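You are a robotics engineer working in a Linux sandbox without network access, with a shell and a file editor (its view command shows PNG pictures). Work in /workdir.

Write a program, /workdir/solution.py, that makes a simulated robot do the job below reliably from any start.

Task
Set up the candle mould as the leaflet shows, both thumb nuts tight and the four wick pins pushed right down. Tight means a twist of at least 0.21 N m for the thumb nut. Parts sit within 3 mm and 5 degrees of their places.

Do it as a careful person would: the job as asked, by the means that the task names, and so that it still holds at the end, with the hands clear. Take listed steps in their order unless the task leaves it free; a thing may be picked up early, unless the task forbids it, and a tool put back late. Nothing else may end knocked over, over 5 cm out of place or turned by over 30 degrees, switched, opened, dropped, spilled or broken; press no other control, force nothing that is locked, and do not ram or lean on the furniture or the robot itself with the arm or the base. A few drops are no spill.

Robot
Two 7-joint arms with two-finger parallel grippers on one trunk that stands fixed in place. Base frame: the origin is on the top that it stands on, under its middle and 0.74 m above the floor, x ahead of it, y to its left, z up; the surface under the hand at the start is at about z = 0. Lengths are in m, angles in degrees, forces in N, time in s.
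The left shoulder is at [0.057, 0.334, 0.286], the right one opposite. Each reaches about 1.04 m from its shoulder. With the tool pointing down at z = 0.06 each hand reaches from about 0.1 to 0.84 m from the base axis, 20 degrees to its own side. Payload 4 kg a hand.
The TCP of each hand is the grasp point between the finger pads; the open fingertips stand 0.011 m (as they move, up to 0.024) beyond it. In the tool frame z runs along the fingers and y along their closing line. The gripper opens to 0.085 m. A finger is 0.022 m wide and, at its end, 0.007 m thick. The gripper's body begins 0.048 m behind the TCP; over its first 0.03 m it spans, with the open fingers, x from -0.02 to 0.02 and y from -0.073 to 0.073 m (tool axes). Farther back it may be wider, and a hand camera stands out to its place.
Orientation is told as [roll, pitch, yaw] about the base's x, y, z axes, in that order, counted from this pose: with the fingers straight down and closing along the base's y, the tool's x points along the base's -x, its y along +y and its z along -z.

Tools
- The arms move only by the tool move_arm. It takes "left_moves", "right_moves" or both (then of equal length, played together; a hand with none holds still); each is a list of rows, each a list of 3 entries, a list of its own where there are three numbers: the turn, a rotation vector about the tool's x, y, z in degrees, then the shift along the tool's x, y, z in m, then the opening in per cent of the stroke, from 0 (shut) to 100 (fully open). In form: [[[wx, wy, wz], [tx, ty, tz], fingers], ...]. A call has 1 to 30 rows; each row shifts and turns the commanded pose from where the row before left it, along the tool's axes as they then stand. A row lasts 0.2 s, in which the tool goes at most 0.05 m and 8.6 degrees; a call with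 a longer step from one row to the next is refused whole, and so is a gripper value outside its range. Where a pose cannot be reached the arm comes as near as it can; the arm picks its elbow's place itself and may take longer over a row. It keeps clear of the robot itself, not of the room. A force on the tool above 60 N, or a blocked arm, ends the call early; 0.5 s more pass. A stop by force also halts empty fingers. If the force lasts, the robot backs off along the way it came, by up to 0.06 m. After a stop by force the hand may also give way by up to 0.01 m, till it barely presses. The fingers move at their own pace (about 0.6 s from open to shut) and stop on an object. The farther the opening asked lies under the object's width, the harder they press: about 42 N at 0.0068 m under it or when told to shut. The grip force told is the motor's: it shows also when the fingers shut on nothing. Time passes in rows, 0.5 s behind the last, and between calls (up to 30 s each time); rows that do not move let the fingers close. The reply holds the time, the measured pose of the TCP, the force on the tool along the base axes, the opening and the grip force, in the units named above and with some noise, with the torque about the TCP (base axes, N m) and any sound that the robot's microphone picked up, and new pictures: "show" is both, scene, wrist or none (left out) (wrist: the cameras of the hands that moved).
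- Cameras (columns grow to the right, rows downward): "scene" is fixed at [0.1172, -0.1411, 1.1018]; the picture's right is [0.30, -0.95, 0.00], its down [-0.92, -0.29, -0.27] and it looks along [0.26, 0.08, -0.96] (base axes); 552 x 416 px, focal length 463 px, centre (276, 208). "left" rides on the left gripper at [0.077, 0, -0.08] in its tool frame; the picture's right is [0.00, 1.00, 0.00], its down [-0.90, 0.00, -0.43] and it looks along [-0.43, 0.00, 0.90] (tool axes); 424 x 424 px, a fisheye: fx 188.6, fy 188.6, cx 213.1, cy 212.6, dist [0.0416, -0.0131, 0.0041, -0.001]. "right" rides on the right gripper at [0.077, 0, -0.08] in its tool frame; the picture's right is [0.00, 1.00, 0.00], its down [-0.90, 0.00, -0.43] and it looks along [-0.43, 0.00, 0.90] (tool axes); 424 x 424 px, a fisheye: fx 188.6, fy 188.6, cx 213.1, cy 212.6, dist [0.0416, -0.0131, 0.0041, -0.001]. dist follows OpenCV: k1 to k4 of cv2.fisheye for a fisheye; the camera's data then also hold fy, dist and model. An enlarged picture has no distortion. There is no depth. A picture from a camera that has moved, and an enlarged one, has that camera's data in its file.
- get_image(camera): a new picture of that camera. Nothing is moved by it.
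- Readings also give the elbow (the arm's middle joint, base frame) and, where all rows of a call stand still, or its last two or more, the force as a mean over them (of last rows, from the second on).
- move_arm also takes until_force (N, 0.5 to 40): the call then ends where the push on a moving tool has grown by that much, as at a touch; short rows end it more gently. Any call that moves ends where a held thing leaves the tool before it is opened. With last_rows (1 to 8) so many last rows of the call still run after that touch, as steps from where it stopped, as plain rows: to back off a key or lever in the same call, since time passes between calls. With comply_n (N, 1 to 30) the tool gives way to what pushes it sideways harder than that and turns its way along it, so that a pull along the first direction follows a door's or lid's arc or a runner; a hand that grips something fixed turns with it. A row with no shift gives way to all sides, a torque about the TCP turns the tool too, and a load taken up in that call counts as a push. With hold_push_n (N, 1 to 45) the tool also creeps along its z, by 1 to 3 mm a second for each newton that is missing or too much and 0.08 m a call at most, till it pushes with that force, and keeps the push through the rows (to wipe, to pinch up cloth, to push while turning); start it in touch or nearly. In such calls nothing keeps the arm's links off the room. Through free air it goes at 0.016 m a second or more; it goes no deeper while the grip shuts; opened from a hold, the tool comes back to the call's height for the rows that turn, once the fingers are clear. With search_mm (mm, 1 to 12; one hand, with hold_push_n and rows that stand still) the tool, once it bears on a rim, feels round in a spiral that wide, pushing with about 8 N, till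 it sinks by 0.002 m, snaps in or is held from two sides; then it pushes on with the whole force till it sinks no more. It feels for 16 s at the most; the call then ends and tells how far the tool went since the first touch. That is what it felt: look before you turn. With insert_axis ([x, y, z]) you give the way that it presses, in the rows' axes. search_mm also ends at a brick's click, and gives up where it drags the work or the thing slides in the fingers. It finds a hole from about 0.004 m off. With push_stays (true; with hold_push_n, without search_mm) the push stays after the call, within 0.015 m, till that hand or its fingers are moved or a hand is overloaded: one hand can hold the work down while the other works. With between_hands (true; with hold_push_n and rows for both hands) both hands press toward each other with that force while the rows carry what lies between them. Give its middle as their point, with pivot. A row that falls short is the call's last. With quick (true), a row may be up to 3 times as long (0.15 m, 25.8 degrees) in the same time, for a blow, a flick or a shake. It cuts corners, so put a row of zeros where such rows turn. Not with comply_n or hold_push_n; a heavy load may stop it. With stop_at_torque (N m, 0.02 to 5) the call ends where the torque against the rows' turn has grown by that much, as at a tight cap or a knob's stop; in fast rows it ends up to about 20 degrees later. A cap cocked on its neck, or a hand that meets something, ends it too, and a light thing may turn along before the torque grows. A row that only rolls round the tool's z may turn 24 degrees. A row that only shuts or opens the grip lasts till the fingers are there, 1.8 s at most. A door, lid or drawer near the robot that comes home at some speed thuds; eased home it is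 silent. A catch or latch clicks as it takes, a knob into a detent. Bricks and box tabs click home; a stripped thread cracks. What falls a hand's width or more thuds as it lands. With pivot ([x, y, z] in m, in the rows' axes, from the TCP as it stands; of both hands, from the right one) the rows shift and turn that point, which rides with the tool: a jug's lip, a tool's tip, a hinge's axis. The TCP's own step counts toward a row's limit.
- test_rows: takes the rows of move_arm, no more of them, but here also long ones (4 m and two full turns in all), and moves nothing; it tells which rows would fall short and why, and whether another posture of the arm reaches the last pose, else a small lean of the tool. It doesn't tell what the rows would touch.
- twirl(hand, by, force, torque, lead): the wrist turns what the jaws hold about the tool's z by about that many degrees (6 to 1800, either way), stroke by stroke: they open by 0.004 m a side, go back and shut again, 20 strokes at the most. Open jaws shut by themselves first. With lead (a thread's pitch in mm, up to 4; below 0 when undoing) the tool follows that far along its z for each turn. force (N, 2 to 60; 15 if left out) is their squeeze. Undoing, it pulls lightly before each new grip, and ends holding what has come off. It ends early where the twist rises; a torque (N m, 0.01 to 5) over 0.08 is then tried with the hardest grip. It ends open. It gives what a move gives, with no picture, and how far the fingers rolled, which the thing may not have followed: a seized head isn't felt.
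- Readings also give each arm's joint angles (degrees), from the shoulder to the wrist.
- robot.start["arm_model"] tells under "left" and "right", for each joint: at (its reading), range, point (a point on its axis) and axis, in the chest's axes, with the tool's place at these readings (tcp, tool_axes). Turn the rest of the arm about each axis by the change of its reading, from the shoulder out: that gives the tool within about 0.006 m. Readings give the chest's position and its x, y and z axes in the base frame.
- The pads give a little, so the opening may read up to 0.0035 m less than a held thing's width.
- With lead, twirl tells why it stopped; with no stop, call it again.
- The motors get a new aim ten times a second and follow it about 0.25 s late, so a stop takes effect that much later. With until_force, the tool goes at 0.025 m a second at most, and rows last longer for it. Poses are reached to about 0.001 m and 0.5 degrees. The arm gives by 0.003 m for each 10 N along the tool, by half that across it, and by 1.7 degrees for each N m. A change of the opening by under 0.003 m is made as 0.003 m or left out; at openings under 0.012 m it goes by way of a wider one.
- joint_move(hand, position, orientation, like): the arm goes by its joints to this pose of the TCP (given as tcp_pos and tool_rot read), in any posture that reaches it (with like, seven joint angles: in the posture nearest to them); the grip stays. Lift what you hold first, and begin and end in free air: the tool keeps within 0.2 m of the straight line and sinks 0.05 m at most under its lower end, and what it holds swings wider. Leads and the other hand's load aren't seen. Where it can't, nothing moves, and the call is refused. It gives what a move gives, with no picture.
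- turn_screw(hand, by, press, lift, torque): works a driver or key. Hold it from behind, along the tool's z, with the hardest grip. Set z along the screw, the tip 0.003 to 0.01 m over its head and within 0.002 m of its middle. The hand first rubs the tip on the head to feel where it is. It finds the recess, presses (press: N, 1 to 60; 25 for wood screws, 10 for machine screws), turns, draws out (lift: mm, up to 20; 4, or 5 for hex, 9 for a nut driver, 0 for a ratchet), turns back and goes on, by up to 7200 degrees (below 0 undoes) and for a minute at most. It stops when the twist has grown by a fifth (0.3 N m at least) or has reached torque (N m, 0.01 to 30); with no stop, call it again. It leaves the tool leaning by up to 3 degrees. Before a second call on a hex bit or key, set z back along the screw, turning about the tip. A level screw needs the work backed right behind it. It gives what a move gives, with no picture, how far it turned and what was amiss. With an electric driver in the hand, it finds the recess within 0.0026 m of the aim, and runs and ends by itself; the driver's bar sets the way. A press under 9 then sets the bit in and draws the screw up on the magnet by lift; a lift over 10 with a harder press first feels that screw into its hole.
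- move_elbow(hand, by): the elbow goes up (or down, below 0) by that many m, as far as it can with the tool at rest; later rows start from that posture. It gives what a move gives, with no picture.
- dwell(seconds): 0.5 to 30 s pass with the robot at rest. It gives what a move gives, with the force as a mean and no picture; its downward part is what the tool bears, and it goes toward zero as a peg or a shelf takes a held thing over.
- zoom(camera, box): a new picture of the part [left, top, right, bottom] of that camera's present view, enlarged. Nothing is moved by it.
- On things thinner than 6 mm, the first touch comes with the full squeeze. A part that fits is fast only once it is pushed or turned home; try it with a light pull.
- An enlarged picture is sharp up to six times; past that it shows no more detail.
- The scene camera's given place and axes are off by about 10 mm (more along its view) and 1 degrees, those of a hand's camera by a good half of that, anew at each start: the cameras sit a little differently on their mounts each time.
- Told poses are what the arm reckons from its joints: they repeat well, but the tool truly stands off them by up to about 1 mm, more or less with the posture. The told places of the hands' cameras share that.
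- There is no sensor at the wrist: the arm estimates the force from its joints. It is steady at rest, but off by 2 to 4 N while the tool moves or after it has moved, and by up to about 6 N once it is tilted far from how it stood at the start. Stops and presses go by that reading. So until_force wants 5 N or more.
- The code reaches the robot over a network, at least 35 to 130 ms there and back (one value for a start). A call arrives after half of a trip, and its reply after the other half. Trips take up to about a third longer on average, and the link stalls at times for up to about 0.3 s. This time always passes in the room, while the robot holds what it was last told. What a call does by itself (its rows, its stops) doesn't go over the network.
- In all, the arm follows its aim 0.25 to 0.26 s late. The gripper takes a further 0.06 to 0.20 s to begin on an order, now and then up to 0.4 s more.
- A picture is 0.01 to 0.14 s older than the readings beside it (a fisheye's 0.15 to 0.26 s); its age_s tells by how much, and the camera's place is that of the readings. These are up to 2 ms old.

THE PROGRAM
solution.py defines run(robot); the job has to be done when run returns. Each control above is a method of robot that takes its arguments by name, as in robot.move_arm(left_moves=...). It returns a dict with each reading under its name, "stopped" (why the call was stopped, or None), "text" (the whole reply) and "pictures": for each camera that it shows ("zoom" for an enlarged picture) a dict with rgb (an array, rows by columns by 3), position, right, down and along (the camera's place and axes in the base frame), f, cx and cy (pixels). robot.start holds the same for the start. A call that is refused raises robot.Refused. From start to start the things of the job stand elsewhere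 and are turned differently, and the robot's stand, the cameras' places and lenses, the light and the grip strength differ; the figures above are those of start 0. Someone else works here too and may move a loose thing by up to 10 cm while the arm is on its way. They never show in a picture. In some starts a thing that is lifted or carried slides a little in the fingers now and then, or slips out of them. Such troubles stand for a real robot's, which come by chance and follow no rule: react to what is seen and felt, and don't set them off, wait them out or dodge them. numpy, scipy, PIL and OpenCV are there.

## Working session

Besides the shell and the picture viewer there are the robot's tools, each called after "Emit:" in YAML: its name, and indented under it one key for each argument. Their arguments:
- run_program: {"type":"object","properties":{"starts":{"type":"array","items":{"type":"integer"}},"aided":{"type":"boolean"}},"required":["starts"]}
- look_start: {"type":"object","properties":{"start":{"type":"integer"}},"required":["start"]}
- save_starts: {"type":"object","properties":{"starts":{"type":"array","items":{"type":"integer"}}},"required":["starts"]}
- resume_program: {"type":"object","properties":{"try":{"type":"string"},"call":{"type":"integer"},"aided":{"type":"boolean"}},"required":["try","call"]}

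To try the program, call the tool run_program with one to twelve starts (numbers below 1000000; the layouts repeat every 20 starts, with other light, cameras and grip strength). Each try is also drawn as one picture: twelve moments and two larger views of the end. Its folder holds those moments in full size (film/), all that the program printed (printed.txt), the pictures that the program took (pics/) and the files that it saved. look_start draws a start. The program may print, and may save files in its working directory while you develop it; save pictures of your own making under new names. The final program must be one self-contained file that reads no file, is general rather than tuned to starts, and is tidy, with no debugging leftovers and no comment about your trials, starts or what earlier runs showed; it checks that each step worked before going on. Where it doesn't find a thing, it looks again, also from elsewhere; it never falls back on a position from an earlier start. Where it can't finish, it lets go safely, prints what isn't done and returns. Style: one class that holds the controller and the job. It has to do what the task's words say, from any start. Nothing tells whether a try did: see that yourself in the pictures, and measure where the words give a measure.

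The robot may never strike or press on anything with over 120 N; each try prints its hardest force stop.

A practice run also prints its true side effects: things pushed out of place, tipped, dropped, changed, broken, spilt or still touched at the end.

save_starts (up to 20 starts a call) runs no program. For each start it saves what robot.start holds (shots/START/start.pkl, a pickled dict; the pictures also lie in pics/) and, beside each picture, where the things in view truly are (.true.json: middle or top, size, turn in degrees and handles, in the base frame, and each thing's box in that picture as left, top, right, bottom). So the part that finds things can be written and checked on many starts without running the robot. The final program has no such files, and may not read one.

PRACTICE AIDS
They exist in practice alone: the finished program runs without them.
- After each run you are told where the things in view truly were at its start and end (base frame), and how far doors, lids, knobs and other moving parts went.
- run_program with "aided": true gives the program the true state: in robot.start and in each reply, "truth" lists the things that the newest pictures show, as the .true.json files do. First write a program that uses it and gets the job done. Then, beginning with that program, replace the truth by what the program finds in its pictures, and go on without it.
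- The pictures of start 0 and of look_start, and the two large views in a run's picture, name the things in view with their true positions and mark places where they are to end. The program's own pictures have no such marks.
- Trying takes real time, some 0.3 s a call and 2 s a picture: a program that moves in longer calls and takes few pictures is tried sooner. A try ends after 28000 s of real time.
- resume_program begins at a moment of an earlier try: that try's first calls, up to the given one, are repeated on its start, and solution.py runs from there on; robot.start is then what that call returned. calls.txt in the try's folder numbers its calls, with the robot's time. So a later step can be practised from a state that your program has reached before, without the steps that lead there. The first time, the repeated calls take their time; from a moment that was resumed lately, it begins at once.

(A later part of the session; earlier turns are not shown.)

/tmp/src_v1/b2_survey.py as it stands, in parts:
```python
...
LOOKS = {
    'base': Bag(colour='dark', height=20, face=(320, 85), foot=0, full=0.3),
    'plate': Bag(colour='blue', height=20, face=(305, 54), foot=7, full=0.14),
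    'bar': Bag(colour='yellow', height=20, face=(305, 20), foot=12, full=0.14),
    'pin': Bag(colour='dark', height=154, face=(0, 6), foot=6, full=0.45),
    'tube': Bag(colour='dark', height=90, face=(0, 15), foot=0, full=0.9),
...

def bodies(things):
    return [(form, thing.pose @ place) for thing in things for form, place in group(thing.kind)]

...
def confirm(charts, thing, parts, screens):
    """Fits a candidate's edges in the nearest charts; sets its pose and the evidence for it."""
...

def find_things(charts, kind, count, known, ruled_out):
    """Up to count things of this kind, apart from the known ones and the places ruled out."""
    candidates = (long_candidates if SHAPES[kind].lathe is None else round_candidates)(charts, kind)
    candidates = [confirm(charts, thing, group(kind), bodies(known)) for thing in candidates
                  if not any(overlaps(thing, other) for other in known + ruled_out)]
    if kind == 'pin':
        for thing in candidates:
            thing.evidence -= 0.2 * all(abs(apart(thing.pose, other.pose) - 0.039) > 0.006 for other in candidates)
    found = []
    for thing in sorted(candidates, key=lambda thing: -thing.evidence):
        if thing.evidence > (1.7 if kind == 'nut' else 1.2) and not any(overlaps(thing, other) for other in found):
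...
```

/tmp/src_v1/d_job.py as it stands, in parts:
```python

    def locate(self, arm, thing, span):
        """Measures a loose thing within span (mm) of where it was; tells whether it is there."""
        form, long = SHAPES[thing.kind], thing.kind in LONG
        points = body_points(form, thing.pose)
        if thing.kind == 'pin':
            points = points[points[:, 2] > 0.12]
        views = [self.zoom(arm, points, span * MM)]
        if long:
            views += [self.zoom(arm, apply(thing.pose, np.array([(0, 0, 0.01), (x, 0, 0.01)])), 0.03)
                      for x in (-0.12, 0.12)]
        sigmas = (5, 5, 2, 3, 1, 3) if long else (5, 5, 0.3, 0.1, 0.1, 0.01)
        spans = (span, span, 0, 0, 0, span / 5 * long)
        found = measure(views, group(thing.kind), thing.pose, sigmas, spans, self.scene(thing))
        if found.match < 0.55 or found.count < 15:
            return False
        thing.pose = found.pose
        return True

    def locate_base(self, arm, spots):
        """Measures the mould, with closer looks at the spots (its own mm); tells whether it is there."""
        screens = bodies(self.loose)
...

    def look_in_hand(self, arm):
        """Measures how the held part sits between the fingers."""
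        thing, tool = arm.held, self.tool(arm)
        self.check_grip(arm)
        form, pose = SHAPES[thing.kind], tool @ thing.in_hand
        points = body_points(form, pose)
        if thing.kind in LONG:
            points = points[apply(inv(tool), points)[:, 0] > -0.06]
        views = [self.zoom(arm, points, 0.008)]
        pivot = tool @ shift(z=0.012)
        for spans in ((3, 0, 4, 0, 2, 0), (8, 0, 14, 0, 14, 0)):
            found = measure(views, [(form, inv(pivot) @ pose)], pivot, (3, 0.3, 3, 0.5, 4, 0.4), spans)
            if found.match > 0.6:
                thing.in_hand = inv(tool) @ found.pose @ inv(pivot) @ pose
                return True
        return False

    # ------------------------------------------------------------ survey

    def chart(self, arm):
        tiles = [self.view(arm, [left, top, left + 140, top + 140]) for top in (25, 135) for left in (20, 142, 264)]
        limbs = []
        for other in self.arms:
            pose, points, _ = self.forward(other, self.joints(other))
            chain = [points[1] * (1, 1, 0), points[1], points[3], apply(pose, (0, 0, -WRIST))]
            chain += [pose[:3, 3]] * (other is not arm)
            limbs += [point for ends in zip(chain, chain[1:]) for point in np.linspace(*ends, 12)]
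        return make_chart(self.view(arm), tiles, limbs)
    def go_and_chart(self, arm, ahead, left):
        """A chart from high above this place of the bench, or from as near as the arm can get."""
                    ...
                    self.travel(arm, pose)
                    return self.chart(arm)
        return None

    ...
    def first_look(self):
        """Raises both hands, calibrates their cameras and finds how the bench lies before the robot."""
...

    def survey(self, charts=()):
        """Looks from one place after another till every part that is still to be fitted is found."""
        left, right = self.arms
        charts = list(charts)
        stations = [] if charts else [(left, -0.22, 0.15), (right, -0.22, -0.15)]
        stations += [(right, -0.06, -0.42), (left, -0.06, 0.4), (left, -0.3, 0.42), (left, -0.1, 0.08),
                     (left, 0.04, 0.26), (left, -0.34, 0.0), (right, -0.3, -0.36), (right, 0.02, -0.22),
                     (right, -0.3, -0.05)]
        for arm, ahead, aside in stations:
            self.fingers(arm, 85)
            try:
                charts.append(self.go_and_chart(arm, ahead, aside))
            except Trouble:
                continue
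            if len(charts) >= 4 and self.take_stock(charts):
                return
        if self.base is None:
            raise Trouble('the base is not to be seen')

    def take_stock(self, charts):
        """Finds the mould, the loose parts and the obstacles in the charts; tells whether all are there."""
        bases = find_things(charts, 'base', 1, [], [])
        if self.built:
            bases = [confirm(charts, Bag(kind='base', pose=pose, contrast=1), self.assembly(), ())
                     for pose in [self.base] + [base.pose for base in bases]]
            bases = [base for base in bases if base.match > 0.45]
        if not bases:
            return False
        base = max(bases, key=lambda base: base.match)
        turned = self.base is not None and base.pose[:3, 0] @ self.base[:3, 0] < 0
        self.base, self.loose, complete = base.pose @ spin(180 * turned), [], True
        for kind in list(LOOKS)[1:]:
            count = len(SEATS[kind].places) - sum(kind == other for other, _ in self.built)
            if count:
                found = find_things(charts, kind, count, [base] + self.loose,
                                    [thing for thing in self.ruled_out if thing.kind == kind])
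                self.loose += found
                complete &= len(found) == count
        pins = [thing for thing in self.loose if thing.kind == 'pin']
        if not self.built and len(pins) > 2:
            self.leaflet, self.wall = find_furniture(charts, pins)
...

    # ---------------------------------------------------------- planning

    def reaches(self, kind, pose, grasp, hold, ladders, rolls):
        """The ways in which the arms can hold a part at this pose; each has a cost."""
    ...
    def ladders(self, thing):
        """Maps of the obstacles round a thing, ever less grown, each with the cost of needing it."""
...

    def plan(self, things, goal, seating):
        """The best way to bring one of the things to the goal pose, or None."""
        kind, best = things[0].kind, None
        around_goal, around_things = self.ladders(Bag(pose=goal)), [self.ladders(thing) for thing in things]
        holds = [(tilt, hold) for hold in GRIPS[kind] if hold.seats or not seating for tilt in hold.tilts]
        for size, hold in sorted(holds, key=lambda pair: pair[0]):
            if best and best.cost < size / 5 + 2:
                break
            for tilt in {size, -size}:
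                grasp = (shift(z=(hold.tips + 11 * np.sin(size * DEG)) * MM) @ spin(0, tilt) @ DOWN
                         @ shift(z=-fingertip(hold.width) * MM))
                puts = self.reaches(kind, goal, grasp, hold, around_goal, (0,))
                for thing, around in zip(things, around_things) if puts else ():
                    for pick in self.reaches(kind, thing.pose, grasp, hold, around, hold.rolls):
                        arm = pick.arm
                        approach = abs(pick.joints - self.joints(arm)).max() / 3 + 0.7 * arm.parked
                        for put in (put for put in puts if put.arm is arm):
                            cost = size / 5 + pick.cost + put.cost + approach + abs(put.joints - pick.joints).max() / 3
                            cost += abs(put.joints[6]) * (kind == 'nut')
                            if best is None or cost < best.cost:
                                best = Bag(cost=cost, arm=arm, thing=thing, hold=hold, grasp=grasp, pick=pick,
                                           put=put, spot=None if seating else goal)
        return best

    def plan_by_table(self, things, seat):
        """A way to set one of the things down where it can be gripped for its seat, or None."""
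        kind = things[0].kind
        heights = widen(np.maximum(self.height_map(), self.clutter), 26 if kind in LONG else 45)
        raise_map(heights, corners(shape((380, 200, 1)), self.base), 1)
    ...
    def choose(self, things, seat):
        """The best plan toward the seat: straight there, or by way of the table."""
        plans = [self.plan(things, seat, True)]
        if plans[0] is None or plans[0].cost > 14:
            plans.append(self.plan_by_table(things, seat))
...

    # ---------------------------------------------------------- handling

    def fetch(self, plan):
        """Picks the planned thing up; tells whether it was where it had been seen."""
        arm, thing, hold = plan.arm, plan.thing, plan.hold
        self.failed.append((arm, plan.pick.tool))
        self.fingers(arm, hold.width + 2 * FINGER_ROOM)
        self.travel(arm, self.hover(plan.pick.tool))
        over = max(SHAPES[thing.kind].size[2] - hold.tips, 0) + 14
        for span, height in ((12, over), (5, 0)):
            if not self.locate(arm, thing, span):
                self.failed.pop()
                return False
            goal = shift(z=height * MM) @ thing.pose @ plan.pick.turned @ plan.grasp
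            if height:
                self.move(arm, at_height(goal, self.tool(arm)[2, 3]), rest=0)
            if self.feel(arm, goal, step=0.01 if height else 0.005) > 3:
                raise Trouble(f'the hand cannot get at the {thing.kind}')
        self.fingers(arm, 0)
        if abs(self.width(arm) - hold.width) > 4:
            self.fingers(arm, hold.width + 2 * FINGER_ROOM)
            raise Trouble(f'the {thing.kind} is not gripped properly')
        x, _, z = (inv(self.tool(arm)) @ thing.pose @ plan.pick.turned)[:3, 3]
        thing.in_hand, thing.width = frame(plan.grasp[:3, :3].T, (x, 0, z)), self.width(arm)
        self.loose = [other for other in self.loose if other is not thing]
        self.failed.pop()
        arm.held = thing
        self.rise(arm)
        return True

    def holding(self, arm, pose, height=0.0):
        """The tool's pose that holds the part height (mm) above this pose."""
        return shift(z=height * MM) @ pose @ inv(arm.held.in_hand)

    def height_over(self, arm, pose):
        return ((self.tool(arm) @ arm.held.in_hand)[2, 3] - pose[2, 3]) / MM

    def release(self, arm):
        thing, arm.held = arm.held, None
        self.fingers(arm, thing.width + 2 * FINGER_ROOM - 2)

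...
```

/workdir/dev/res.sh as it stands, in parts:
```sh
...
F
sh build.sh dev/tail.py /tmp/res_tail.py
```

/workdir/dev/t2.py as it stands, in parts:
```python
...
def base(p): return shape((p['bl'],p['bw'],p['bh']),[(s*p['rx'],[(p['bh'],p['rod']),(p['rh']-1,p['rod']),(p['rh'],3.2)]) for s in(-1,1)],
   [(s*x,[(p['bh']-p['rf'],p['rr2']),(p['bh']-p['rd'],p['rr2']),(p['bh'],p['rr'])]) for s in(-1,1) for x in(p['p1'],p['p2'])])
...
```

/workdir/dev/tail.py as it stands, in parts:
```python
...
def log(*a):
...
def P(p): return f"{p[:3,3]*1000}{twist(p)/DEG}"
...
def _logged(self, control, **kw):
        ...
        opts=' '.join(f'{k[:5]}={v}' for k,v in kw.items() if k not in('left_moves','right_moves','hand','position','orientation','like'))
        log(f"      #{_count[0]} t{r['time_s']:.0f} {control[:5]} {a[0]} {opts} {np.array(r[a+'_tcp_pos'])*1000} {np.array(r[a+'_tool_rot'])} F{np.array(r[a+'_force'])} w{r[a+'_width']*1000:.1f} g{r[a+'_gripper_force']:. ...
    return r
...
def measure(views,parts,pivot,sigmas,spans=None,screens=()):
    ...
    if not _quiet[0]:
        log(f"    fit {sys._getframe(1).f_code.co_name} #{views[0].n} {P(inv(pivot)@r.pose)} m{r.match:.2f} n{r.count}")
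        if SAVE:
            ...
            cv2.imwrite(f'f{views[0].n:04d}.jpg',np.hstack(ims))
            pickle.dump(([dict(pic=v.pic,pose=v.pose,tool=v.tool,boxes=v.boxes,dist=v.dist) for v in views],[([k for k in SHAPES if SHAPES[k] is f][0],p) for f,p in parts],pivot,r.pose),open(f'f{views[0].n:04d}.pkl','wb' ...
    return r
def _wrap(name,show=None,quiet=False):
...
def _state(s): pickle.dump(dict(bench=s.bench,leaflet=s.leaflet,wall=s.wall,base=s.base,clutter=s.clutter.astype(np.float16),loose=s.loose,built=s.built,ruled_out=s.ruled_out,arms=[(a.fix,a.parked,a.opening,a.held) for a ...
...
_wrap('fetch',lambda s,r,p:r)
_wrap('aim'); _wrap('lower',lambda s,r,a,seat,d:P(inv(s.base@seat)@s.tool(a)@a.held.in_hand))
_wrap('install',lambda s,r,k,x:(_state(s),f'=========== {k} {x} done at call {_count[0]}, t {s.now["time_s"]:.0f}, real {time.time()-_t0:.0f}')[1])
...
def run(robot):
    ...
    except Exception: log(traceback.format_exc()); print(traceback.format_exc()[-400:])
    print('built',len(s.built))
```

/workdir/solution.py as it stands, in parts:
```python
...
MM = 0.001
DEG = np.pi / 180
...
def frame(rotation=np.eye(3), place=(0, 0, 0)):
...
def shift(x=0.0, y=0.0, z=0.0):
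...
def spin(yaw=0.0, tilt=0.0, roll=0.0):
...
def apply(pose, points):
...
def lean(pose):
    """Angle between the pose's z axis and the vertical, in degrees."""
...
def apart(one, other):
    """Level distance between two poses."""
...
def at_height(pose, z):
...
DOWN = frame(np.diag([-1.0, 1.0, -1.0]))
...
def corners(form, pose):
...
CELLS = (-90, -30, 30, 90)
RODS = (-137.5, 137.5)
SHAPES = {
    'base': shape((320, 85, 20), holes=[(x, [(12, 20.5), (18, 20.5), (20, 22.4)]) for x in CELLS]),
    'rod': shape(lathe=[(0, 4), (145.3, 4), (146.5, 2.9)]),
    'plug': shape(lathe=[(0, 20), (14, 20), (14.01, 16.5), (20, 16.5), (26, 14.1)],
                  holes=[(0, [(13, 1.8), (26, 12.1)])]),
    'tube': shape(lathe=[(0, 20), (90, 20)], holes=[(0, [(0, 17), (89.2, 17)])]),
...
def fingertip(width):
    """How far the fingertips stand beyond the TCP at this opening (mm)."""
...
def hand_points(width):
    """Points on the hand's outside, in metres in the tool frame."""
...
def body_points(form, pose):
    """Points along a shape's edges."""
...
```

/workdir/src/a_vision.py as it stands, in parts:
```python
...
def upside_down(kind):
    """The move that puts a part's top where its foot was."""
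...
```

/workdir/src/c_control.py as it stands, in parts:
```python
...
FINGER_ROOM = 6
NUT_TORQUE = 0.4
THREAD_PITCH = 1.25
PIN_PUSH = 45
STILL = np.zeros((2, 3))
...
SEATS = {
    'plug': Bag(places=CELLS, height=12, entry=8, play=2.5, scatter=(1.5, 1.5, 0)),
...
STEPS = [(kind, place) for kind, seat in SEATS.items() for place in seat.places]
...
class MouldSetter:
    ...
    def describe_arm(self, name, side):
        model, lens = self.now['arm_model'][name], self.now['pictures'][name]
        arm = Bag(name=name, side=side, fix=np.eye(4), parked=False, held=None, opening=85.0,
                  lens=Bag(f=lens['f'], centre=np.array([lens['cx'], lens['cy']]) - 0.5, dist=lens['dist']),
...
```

```bash
cd /workdir && python - <<'E'
s=open('src/d_job.py').read()
def between(a,b): i=s.index(a); return s[i:s.index(b,i)]
looking='''
    def locate(self, arm, thing, span):
        """Measures a loose thing within span (mm) of where it was; tells whether it is there."""
        form, long = SHAPES[thing.kind], thing.kind in LONG
        points, pivot = body_points(form, thing.pose), thing.pose if long else hub(thing)
        racked = thing.kind == 'pin' and lean(thing.pose) < 20
        views = [self.zoom(arm, points[long | (norm(points - pivot[:3, 3], axis=1) < 0.055 - 0.03 * racked)], span * MM)]
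        if long:
            views += [self.zoom(arm, apply(thing.pose, np.array([(0, 0, 0.01), (x, 0, 0.01)])), 0.03)
                      for x in (-0.12, 0.12)]
        tilt, yaw = 2 if racked else 0.1, 0.01 + 4 * np.sin(lean(thing.pose) * DEG)
        sigmas = (5, 5, 2, 3, 1, 3) if long else (5, 5, 0.3, tilt, tilt, yaw)
        spans = (span, span, 0, 0, 0, span / 5 * long)
        found = measure(views, [(form, inv(pivot) @ thing.pose)], pivot, sigmas, spans, self.scene(thing))
        if found.match < 0.5 or found.count < 15:
            return False
        thing.pose = (shift(*found.pose[:3, 3]) if racked else found.pose) @ inv(pivot) @ thing.pose
        return True

'''+between('    def locate_base','    def look_in_hand')+'''    def look_in_hand(self, arm):
        """Measures how the held part sits between the fingers."""
        thing, tool = arm.held, self.tool(arm)
        self.check_grip(arm)
        form, pose = SHAPES[thing.kind], tool @ thing.in_hand
        points = body_points(form, pose)
        if thing.kind in LONG:
            points = points[apply(inv(tool), points)[:, 0] > -0.06]
        views = [self.zoom(arm, points, 0.008)]
        pivot = tool @ shift(z=(fingertip(thing.width) - 8) * MM)
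        for spans, pitch in (((3, 0, 4, 0, 0, 0), 0.3) if thing.kind == 'pin' else ((3, 0, 4, 0, 3, 0), 4),
                             ((8, 0, 14, 0, 14, 0), 4)):
            found = measure(views, [(form, inv(pivot) @ pose)], pivot, (3, 0.3, 3, 0.5, pitch, 0.4), spans)
            if found.match > 0.6:
                thing.in_hand = inv(tool) @ found.pose @ inv(pivot) @ pose
                return True
        return False

    def inspect(self, arm, kind, seat):
        """Tells whether a part that has been let go shows at its seat."""
        form, pose = SHAPES[kind], self.base @ seat
        points = body_points(form, pose)
        views = [self.zoom(arm, points[points[:, 2] > points[:, 2].max() - 0.03], 0.008)]
        found = measure(views, [(form, np.eye(4))], pose, (1, 1, 1, 0.3, 0.3, 0.2), (2, 2, 0, 0, 0, 0), self.scene())
        return found.match > 0.4

'''
survey=between('    # ------------------------------------------------------------ survey','    def survey(')+'''    def survey(self, charts=()):
        """Looks from one place after another till the mould and all parts still to be fitted are found."""
        left, right = self.arms
        charts, busy = list(charts), self.busy_arm()
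        stations = [] if charts else [(left, -0.22, 0.15), (right, -0.22, -0.15)]
        stations += [(right, -0.06, -0.42), (left, -0.06, 0.4), (left, -0.3, 0.42), (left, -0.1, 0.08),
                     (left, 0.04, 0.26), (left, -0.34, 0.0), (right, -0.3, -0.36), (right, 0.02, -0.22),
                     (right, -0.3, -0.05)]
        for arm, ahead, aside in (station for station in stations if station[0] is not busy):
            try:
                self.fingers(arm, 85)
                charts.append(self.go_and_chart(arm, ahead, aside))
            except Trouble:
                continue
            if len(charts) >= (2 if busy else 4) and self.find_base(charts) and (busy or self.take_stock(charts)):
                return
        self.ruled_out = []
        if self.base is None:
            raise Trouble('the base is not to be seen')

    def find_base(self, charts):
        bases = find_things(charts, 'base', 1, [], [])
        if self.built:
            bases = [confirm(charts, Bag(kind='base', pose=pose, contrast=1), self.assembly(), ())
                     for pose in [self.base] + [base.pose @ spin(yaw) for base in bases for yaw in (0, 180)]]
            bases = [base for base in bases if base.match > 0.45]
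        if bases:
            pose = max(bases, key=lambda base: base.match).pose
            self.base = pose @ spin(180 * (self.base is not None and pose[:3, 0] @ self.base[:3, 0] < 0))
        return bool(bases)

    def take_stock(self, charts):
        """Finds the loose parts and the obstacles in the charts; tells whether all parts are there."""
        before, self.loose, complete = self.loose, [], True
        for kind in list(LOOKS)[1:]:
            count = len(SEATS[kind].places) - sum(kind == other for other, _ in self.built)
            if count:
                known = [Bag(kind='base', pose=self.base)] + self.loose
                found = find_things(charts, kind, count, known, self.ruled_out, before)
                self.loose += found
                complete &= len(found) == count
'''+between("        pins = [thing for thing in self.loose if thing.kind == 'pin']",'    # ---------------------------------------------------------- planning')
survey=survey.replace("""                    return self.chart(arm)
        return None""","""                    return self.chart(arm)
        raise Trouble(f'the {arm.name} arm cannot look there')""")
planning=between('    # ---------------------------------------------------------- planning','    def plan(')+'''    def plan(self, things, goal, seating):
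        """The best way to bring one of the things to the goal pose, or None."""
        kind, best = things[0].kind, None
        around_goal, choices = self.ladders(Bag(pose=goal)), []
        for thing in things:
            around = self.ladders(thing)
            choices.append((thing, np.eye(4), around))
            if kind in REVERSIBLE and lean(thing.pose) > 20:
                choices.append((thing, upside_down(kind), around))
        holds = [(tilt, hold) for hold in GRIPS[kind] if hold.seats or not seating for tilt in hold.tilts]
        for size, hold in sorted(holds, key=lambda pair: pair[0]):
            if best and best.cost < size / 5 + 2:
                break
            for grasp in (grasp_pose(kind, hold, tilt) for tilt in {size, -size}):
                puts = self.reaches(kind, goal, grasp, hold, around_goal, (0,))
                for thing, ends, around in choices if puts else ():
                    for pick in self.reaches(kind, thing.pose @ ends, grasp, hold, around, hold.rolls):
                        arm = pick.arm
                        approach = abs(pick.joints - self.joints(arm)).max() / 3 + 0.7 * arm.parked
                        for put in (put for put in puts if put.arm is arm):
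                            cost = size / 5 + pick.cost + put.cost + approach + abs(put.joints - pick.joints).max() / 3
                            cost += abs(put.joints[6]) * (kind == 'nut')
                            if best is None or cost < best.cost:
                                best = Bag(cost=cost, arm=arm, thing=thing, hold=hold, grasp=grasp, pick=pick,
                                           turned=ends @ pick.turned, put=put, spot=None if seating else goal)
        return best

'''+between('    def plan_by_table','    # ---------------------------------------------------------- handling')
planning=planning.replace("if plans[0] is None or plans[0].cost > 14:","if things[0].kind != 'pin' and (plans[0] is None or plans[0].cost > 14):")
handling='''    # ---------------------------------------------------------- handling

    def busy_arm(self):
        return next((arm for arm in self.arms if arm.held), None)

    def fetch(self, plan):
        """Picks the planned thing up."""
        arm, thing, hold = plan.arm, plan.thing, plan.hold
        self.failed.append((arm, plan.pick.tool))
        self.fingers(arm, hold.width + 2 * FINGER_ROOM)
        self.travel(arm, self.hover(plan.pick.tool))
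        tips = apply(plan.pick.tool, hand_points(hold.width))[:, 2].min()
        over = max(corners(SHAPES[thing.kind], thing.pose)[:, 2].max() - tips, 0) + 0.014
        for span, height in ((12, over), (5, 0)):
            if not self.locate(arm, thing, span):
                self.ruled_out.append(thing)
                raise Trouble(f'the {thing.kind} is not where it was')
            goal = shift(z=height) @ thing.pose @ plan.turned @ plan.grasp
            if height:
                self.move(arm, at_height(goal, self.tool(arm)[2, 3]), rest=0)
            if self.feel(arm, goal, step=0.01 if height else 0.005) > 3:
                raise Trouble(f'the hand cannot get at the {thing.kind}')
        self.fingers(arm, 0)
        if abs(self.width(arm) - hold.width) > 4:
            self.fingers(arm, hold.width + 2 * FINGER_ROOM)
            raise Trouble(f'the {thing.kind} is not gripped properly')
        x, _, z = (inv(self.tool(arm)) @ thing.pose @ plan.turned)[:3, 3]
        thing.in_hand, thing.width = frame(plan.grasp[:3, :3].T, (x, 0, z)), self.width(arm)
        self.loose = [other for other in self.loose if other is not thing]
        self.failed.pop()
        arm.held, arm.plan = thing, plan
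        self.rise(arm)

    def holding(self, arm, pose, height=0.0):
        """The tool's pose that holds the part height (mm) above this pose."""
        return shift(z=height * MM) @ pose @ inv(arm.held.in_hand)

    def offsets(self, arm, pose):
        """How far the held part's mouths are from where this pose would put them (mm)."""
        points = mouths(arm.held.kind)
        return (apply(self.tool(arm) @ arm.held.in_hand, points) - apply(pose, points)) / MM

    def release(self, arm):
        thing, arm.held = arm.held, None
        self.fingers(arm, thing.width + 2 * FINGER_ROOM - 2)

    def set_down(self, arm, spot):
        """Puts the held part down in this pose and withdraws the hand."""
        thing = arm.held
        self.travel(arm, self.hover(self.holding(arm, spot), arm.plan.grasp[2, 3]))
        self.look_in_hand(arm)
        self.feel(arm, self.holding(arm, spot, 8), step=0.01)
        self.feel(arm, self.holding(arm, spot, -4), 6, 0.003)
        thing.pose = shift(*self.offsets(arm, spot).mean(0)[:2] * MM) @ spot
        self.release(arm)
        self.loose.append(thing)
        self.rise(arm)

    def aim(self, arm, seat, above):
        """Brings the held part over its seat and measures both."""
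        kind = arm.held.kind
        entry = SEATS[kind].entry
        if kind in LONG:
            views = [shift(*(self.base[:3, 1] * side + (0, 0, 0.02))) @ above for side in (-0.1, 0.1)]
            views = [pose for pose in views if self.posture(arm, pose) is not None] or [above]
            self.travel(arm, min(views, key=lambda pose: (inv(self.bench) @ pose)[0, 3]))
            self.look_in_hand(arm)
            seen = self.locate_base(arm, [(x, 0, 150) for x in RODS])
            if seen:
                self.move(arm, self.holding(arm, self.base @ seat, entry + 30))
        else:
            self.travel(arm, above)
            self.look_in_hand(arm)
            spot = [seat[:3, 3] / MM + (0, 0, entry)]
            seen = self.locate_base(arm, spot)
            if seen and self.offsets(arm, self.base @ seat)[0, 2] > entry + 60:
                self.feel(arm, self.holding(arm, self.base @ seat, entry + 30), step=0.01)
                self.locate_base(arm, spot)
        if not seen:
            raise Trouble('the mould is not where it was')

    def line_up(self, arm, goal, height):
        """Holds the part just above its way in, as exactly as the arm can."""
        self.feel(arm, self.holding(arm, goal, height + 5))
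        self.look_in_hand(arm)
        for _ in range(4):
            self.feel(arm, self.holding(arm, goal, height))
            if norm(self.offsets(arm, goal)[:, :2], axis=1).max() < 0.5:
                return

    def engage(self, arm, seat):
        """Starts the held part on its seat, shifting it after each miss; returns the pose that let it in."""
        kind, goal = arm.held.kind, self.base @ seat
        entry, play = SEATS[kind].entry, SEATS[kind].play
        errors = np.random.default_rng(0).standard_t(5, (400, 3)) * SEATS[kind].scatter
        guesses = [goal @ shift(x * MM, y * MM) @ spin(yaw) for x, y, yaw in errors]
        places = np.array([apply(guess, mouths(kind))[:, :2] for guess in guesses])
        belief = np.ones(len(guesses))

        def chance(tried):
            return (1 + np.tanh((play - norm(places - tried, axis=2) / MM) / 0.6)) / 2

        for _ in range(9):
            self.line_up(arm, goal, entry + 3)
            tried = chance(apply(self.tool(arm) @ arm.held.in_hand, mouths(kind))[:, :2])
            for force in (7,) if kind in LONG else (7, 12):
                if self.feel(arm, self.holding(arm, goal, entry - 6), force, 0.003) < 2:
                    break
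            self.look_in_hand(arm)
            depths = entry - self.offsets(arm, goal)[:, 2]
            if depths.min() > 3:
                return goal
            belief *= np.where(depths > 3, tried, 1 - tried).prod(1) + 0.01
            goal = guesses[np.argmax([belief @ chance(place).prod(1) for place in places])]
            self.move(arm, shift(z=(depths.max() + 6) * MM) @ self.tool(arm), step=0.005, rest=0)
        raise Trouble(f'the {kind} does not go in')

    def lower(self, arm, goal, height):
        """Slides the engaged part down till it rests within height (mm) of the goal, working it if it sticks."""
        for attempt in range(4):
            if attempt > 1:
                path = [(0, 0, 0)] + [(np.cos(k) * attempt / 2, np.sin(k) * attempt / 2, -3) for k in range(8)] + [(0, 0, -3)]
                self.send(arm, [((0, 0, 0), way * MM @ self.tool(arm)[:3, :3]) for way in np.diff(path, axis=0)])
            self.feel(arm, self.holding(arm, goal, -5), 12 if attempt else 7, 0.004)
            if attempt or self.offsets(arm, goal)[:, 2].max() < height:
                self.look_in_hand(arm)
                if self.offsets(arm, goal)[:, 2].max() < height:
                    return
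        raise Trouble(f'the {arm.held.kind} sticks above its seat')

    def tighten(self, arm):
        """Runs the nut that the hand holds on the rod down till it is tight."""
        arm.held, turned, stops = None, 0, 0
        for _ in range(10):
            reply = self.call('twirl', hand=arm.name, by=1800, force=20, torque=NUT_TORQUE, lead=THREAD_PITCH)
            turned += reply['fingers rolled']
            arm.opening = self.width(arm)
            if 'torque asked' in reply['text']:
                stops += 1
                if turned > 1200 and reply['fingers rolled'] < 15:
                    return
        raise Trouble('the nut does not get tight')

    def press(self, arm, seat):
        """Presses a pin that stands in the mould right down with the shut fingertips."""
        hold = grip(0, SHAPES['pin'].size[2])
        grasp = grasp_pose('pin', hold, 0)
        if lean(self.tool(arm) @ DOWN) > 5:
            self.rise(arm)
            ways = self.reaches('pin', self.base @ seat, grasp, hold, self.ladders(None), (0,))
            way = min(ways, key=lambda way: way.cost + abs(way.joints - self.joints(way.arm)).max())
            arm, seat = way.arm, seat @ way.turned
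            self.travel(arm, self.hover(way.tool))
            self.locate_base(arm, [seat[:3, 3] / MM + (0, 0, 140)])
        touch = self.base @ seat @ grasp
        self.move(arm, shift(z=0.02) @ touch, step=0.01, rest=0)
        self.fingers(arm, 0)
        self.feel(arm, shift(z=-0.008) @ touch, 15, 0.002)
        for _ in range(3):
            self.send(arm, [STILL] * 10, hold_push_n=PIN_PUSH)
            if self.tool(arm)[2, 3] - touch[2, 3] < 1.5 * MM:
                self.rise(arm)
                return
        raise Trouble('the pin does not go right down')

    def free_bar(self):
        """Moves the bar to an open place if the stack on the base would shut it in."""
        bars = [thing for thing in self.loose if thing.kind == 'bar']
        seat, built = self.base @ seat_pose('bar', 0), self.built
        self.built = STEPS[:STEPS.index(('bar', 0))]
        plan = bars and self.plan(bars, seat, True)
        self.built = built
        if bars and (plan is None or plan.pick.cost > 9):
            plan = self.plan_by_table(bars, seat)
            if plan:
                self.fetch(plan)
                self.set_down(plan.arm, plan.spot @ plan.put.turned)

    def take(self, kind, seat):
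        """Gets a part of this kind into a grip that can seat it; returns the arm that holds it."""
        for _ in range(4):
            arm = self.busy_arm()
            if arm is None:
                things = [thing for thing in self.loose if thing.kind == kind]
                if not things:
                    raise Trouble(f'no {kind} is to be seen')
                plan = self.choose(things, self.base @ seat)
                self.fetch(plan)
                arm = plan.arm
            if arm.plan.spot is None:
                return arm
            self.set_down(arm, arm.plan.spot @ arm.plan.put.turned)
        raise Trouble(f'the {kind} cannot be gripped for its seat')

    def install(self, kind, place):
        """Fits one part of this kind at this place along the mould (mm)."""
        arm = self.take(kind, seat_pose(kind, place))
        seat = seat_pose(kind, place) @ arm.plan.put.turned
        self.aim(arm, seat, self.hover(self.base @ seat @ arm.plan.grasp, arm.plan.grasp[2, 3]))
        goal = self.engage(arm, seat)
        if kind == 'nut':
            self.lower(arm, goal, 8.5)
            self.tighten(arm)
        elif kind == 'pin':
            self.lower(arm, self.base @ seat, 12)
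            self.release(arm)
            self.press(arm, seat)
        else:
            self.lower(arm, goal, 3)
            self.release(arm)
        self.rise(arm)
        self.inspect(arm, kind, seat)
        self.built.append((kind, place))

    def build(self):
        for kind, place in STEPS:
            for _ in range(4):
                try:
                    if (kind, place) == ('tube', CELLS[0]) and not self.busy_arm():
                        self.free_bar()
                    self.install(kind, place)
                    break
                except Trouble:
                    for arm in self.arms:
                        self.rise(arm)
                    self.survey()
            else:
                raise Trouble(f'{kind} {place}')
        for arm in self.arms:
            self.park(arm)

    def work(self):
        try:
            self.survey(self.first_look())
            self.build()
        except Trouble as trouble:
            print('Not done:', trouble)


def run(robot):
    MouldSetter(robot).work()
'''
open('src/d_job.py','w').write(looking+survey+planning+handling)
def sub(f,a,b):
    s=open(f).read(); assert s.count(a)==1,(f,a); open(f,'w').write(s.replace(a,b))
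B='src/b2_survey.py'
sub(B,'''def find_things(charts, kind, count, known, ruled_out):
    """Up to count things of this kind, apart from the known ones and the places ruled out."""
''','''def find_things(charts, kind, count, known, ruled_out, before=()):
    """Up to count things of this kind, apart from the known ones and the places ruled out.

    Those that stand where one was seen before are trusted more.
    """
    ruled_out = [thing for thing in ruled_out if thing.kind == kind]
''')
sub(B,'''    if kind == 'pin':
        for thing in candidates:
            thing.evidence -= 0.2 * all(''','''    for thing in candidates:
        thing.evidence += 0.25 * any(other.kind == kind and apart(thing.pose, other.pose) < 0.008 for other in before)
        if kind == 'pin':
            thing.evidence -= 0.2 * all(''')
sub(B,'''def bodies(things):''','''def hub(thing):
    """A level frame at the middle of where the thing is gripped."""
    size = SHAPES[thing.kind].size[2]
    return shift(*apply(thing.pose, (0, 0, (size - 9 if thing.kind == 'pin' else size / 2) * MM)))


def bodies(things):''')
sub('src/c_control.py','parked=False, held=None, opening','parked=False, held=None, plan=None, opening')
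T='dev/tail.py'
sub(T,"""w{r[a+'_width']*1000:.1f}""","""T{np.round(np.array(r[a+'_wrist_torque'])*100).astype(int)} w{r[a+'_width']*1000:.1f}""")
sub(T,"(r['stopped'] or '')[:130]","(r['stopped'] or '').replace('the force on the tool changed by as much as was asked','TOUCH').split('; the commanded')[0][:130]")
sub(T,"""_wrap('aim'); _wrap('lower',lambda s,r,a,seat,d:P(inv(s.base@seat)@s.tool(a)@a.held.in_hand))""","""_wrap('aim'); _wrap('lower',lambda s,r,a,goal,d:a.held.kind+P(inv(goal)@s.tool(a)@a.held.in_hand))
_wrap('line_up',lambda s,r,a,goal,d:f'{a.held.kind} {s.offsets(a,goal).ravel()}')
_wrap('engage',lambda s,r,a,seat:f'{a.held.kind} nudge {P(inv(s.base@seat)@r)} at {s.offsets(a,r).ravel()}')
_wrap('find_base',lambda s,r,c:f'{r} {s.base is not None and P(s.base)}',True)""")
sub(T,"""log(f"    fit {sys._getframe(1).f_code.co_name} #{views[0].n} {P""","""log(f"    fit {sys._getframe(1).f_code.co_name} {[k for k in SHAPES if SHAPES[k] is parts[0][0]][0]} #{views[0].n} {P""")
sub(T,"if r.match<.7 else 0","if r.match<.7 or parts[0][0] is SHAPES['pin'] else 0")
sub(T,"""    print('built',len(s.built))""","""    print('built',len(s.built)); _state(s)""")
E
cat > dev/x_fast.py <<'E'
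def _tighten(s,a):
    a.held=None; s.call('twirl',hand=a.name,by=240,force=20,torque=NUT_TORQUE,lead=THREAD_PITCH); a.opening=s.width(a)
MouldSetter.tighten=_tighten
_sv=MouldSetter.survey
def _survey(s,*a):
    _truth['sv']=_truth.get('sv',0)+1
    if _truth['sv']>4: raise RuntimeError('too many surveys')
    r=_sv(s,*a); _state(s); return r
MouldSetter.survey=_survey
E
sh build.sh dev/tail.py dev/x_fast.py && python -m pyflakes solution.py 2>/dev/null | head; grep -n "def plan_by_table" -A22 src/d_job.py | head -30
```

```text
216:    def plan_by_table(self, things, seat):
217-        """A way to set one of the things down where it can be gripped for its seat, or None."""
218-        kind = things[0].kind
219-        heights = widen(np.maximum(self.height_map(), self.clutter), 26 if kind in LONG else 45)
220-        raise_map(heights, corners(shape((380, 200, 1)), self.base), 1)
221-        spots = [at_height(self.bench @ shift(x, y) @ spin(yaw), 0) for yaw in ((90, 45, 135, 0) if kind in LONG else (0,))
222-                 for x in np.arange(-0.32, 0.1, 0.04) for y in np.arange(-0.5, 0.5, 0.04)]
223-        spots = [spot for spot in spots for outline in [body_points(SHAPES[kind], spot)[::5]]
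224-                 if outline[:, 0].min() > 0.1 and is_clear(heights, outline)]
225-        spots.sort(key=lambda spot: apart(spot, seat) + min(apart(spot, thing.pose) for thing in things))
226-        tried, plans = [], []
227-        for spot in spots:
228-            if len(tried) < 12 and len(plans) < 3 and all(apart(spot, other) > 0.07 for other in tried):
229-                tried.append(spot)
230-                onward = self.plan([Bag(kind=kind, pose=spot)], seat, True)
231-                plan = onward and onward.pick.cost < 4 and self.plan(things, spot, False)
232-                if plan:
233-                    plan.cost += onward.cost + 5
234-                    plans.append(plan)
235-        return min(plans, key=lambda plan: plan.cost, default=None)
236-
237-    def choose(self, things, seat):
238-        """The best plan toward the seat: straight there, or by way of the table."""
```

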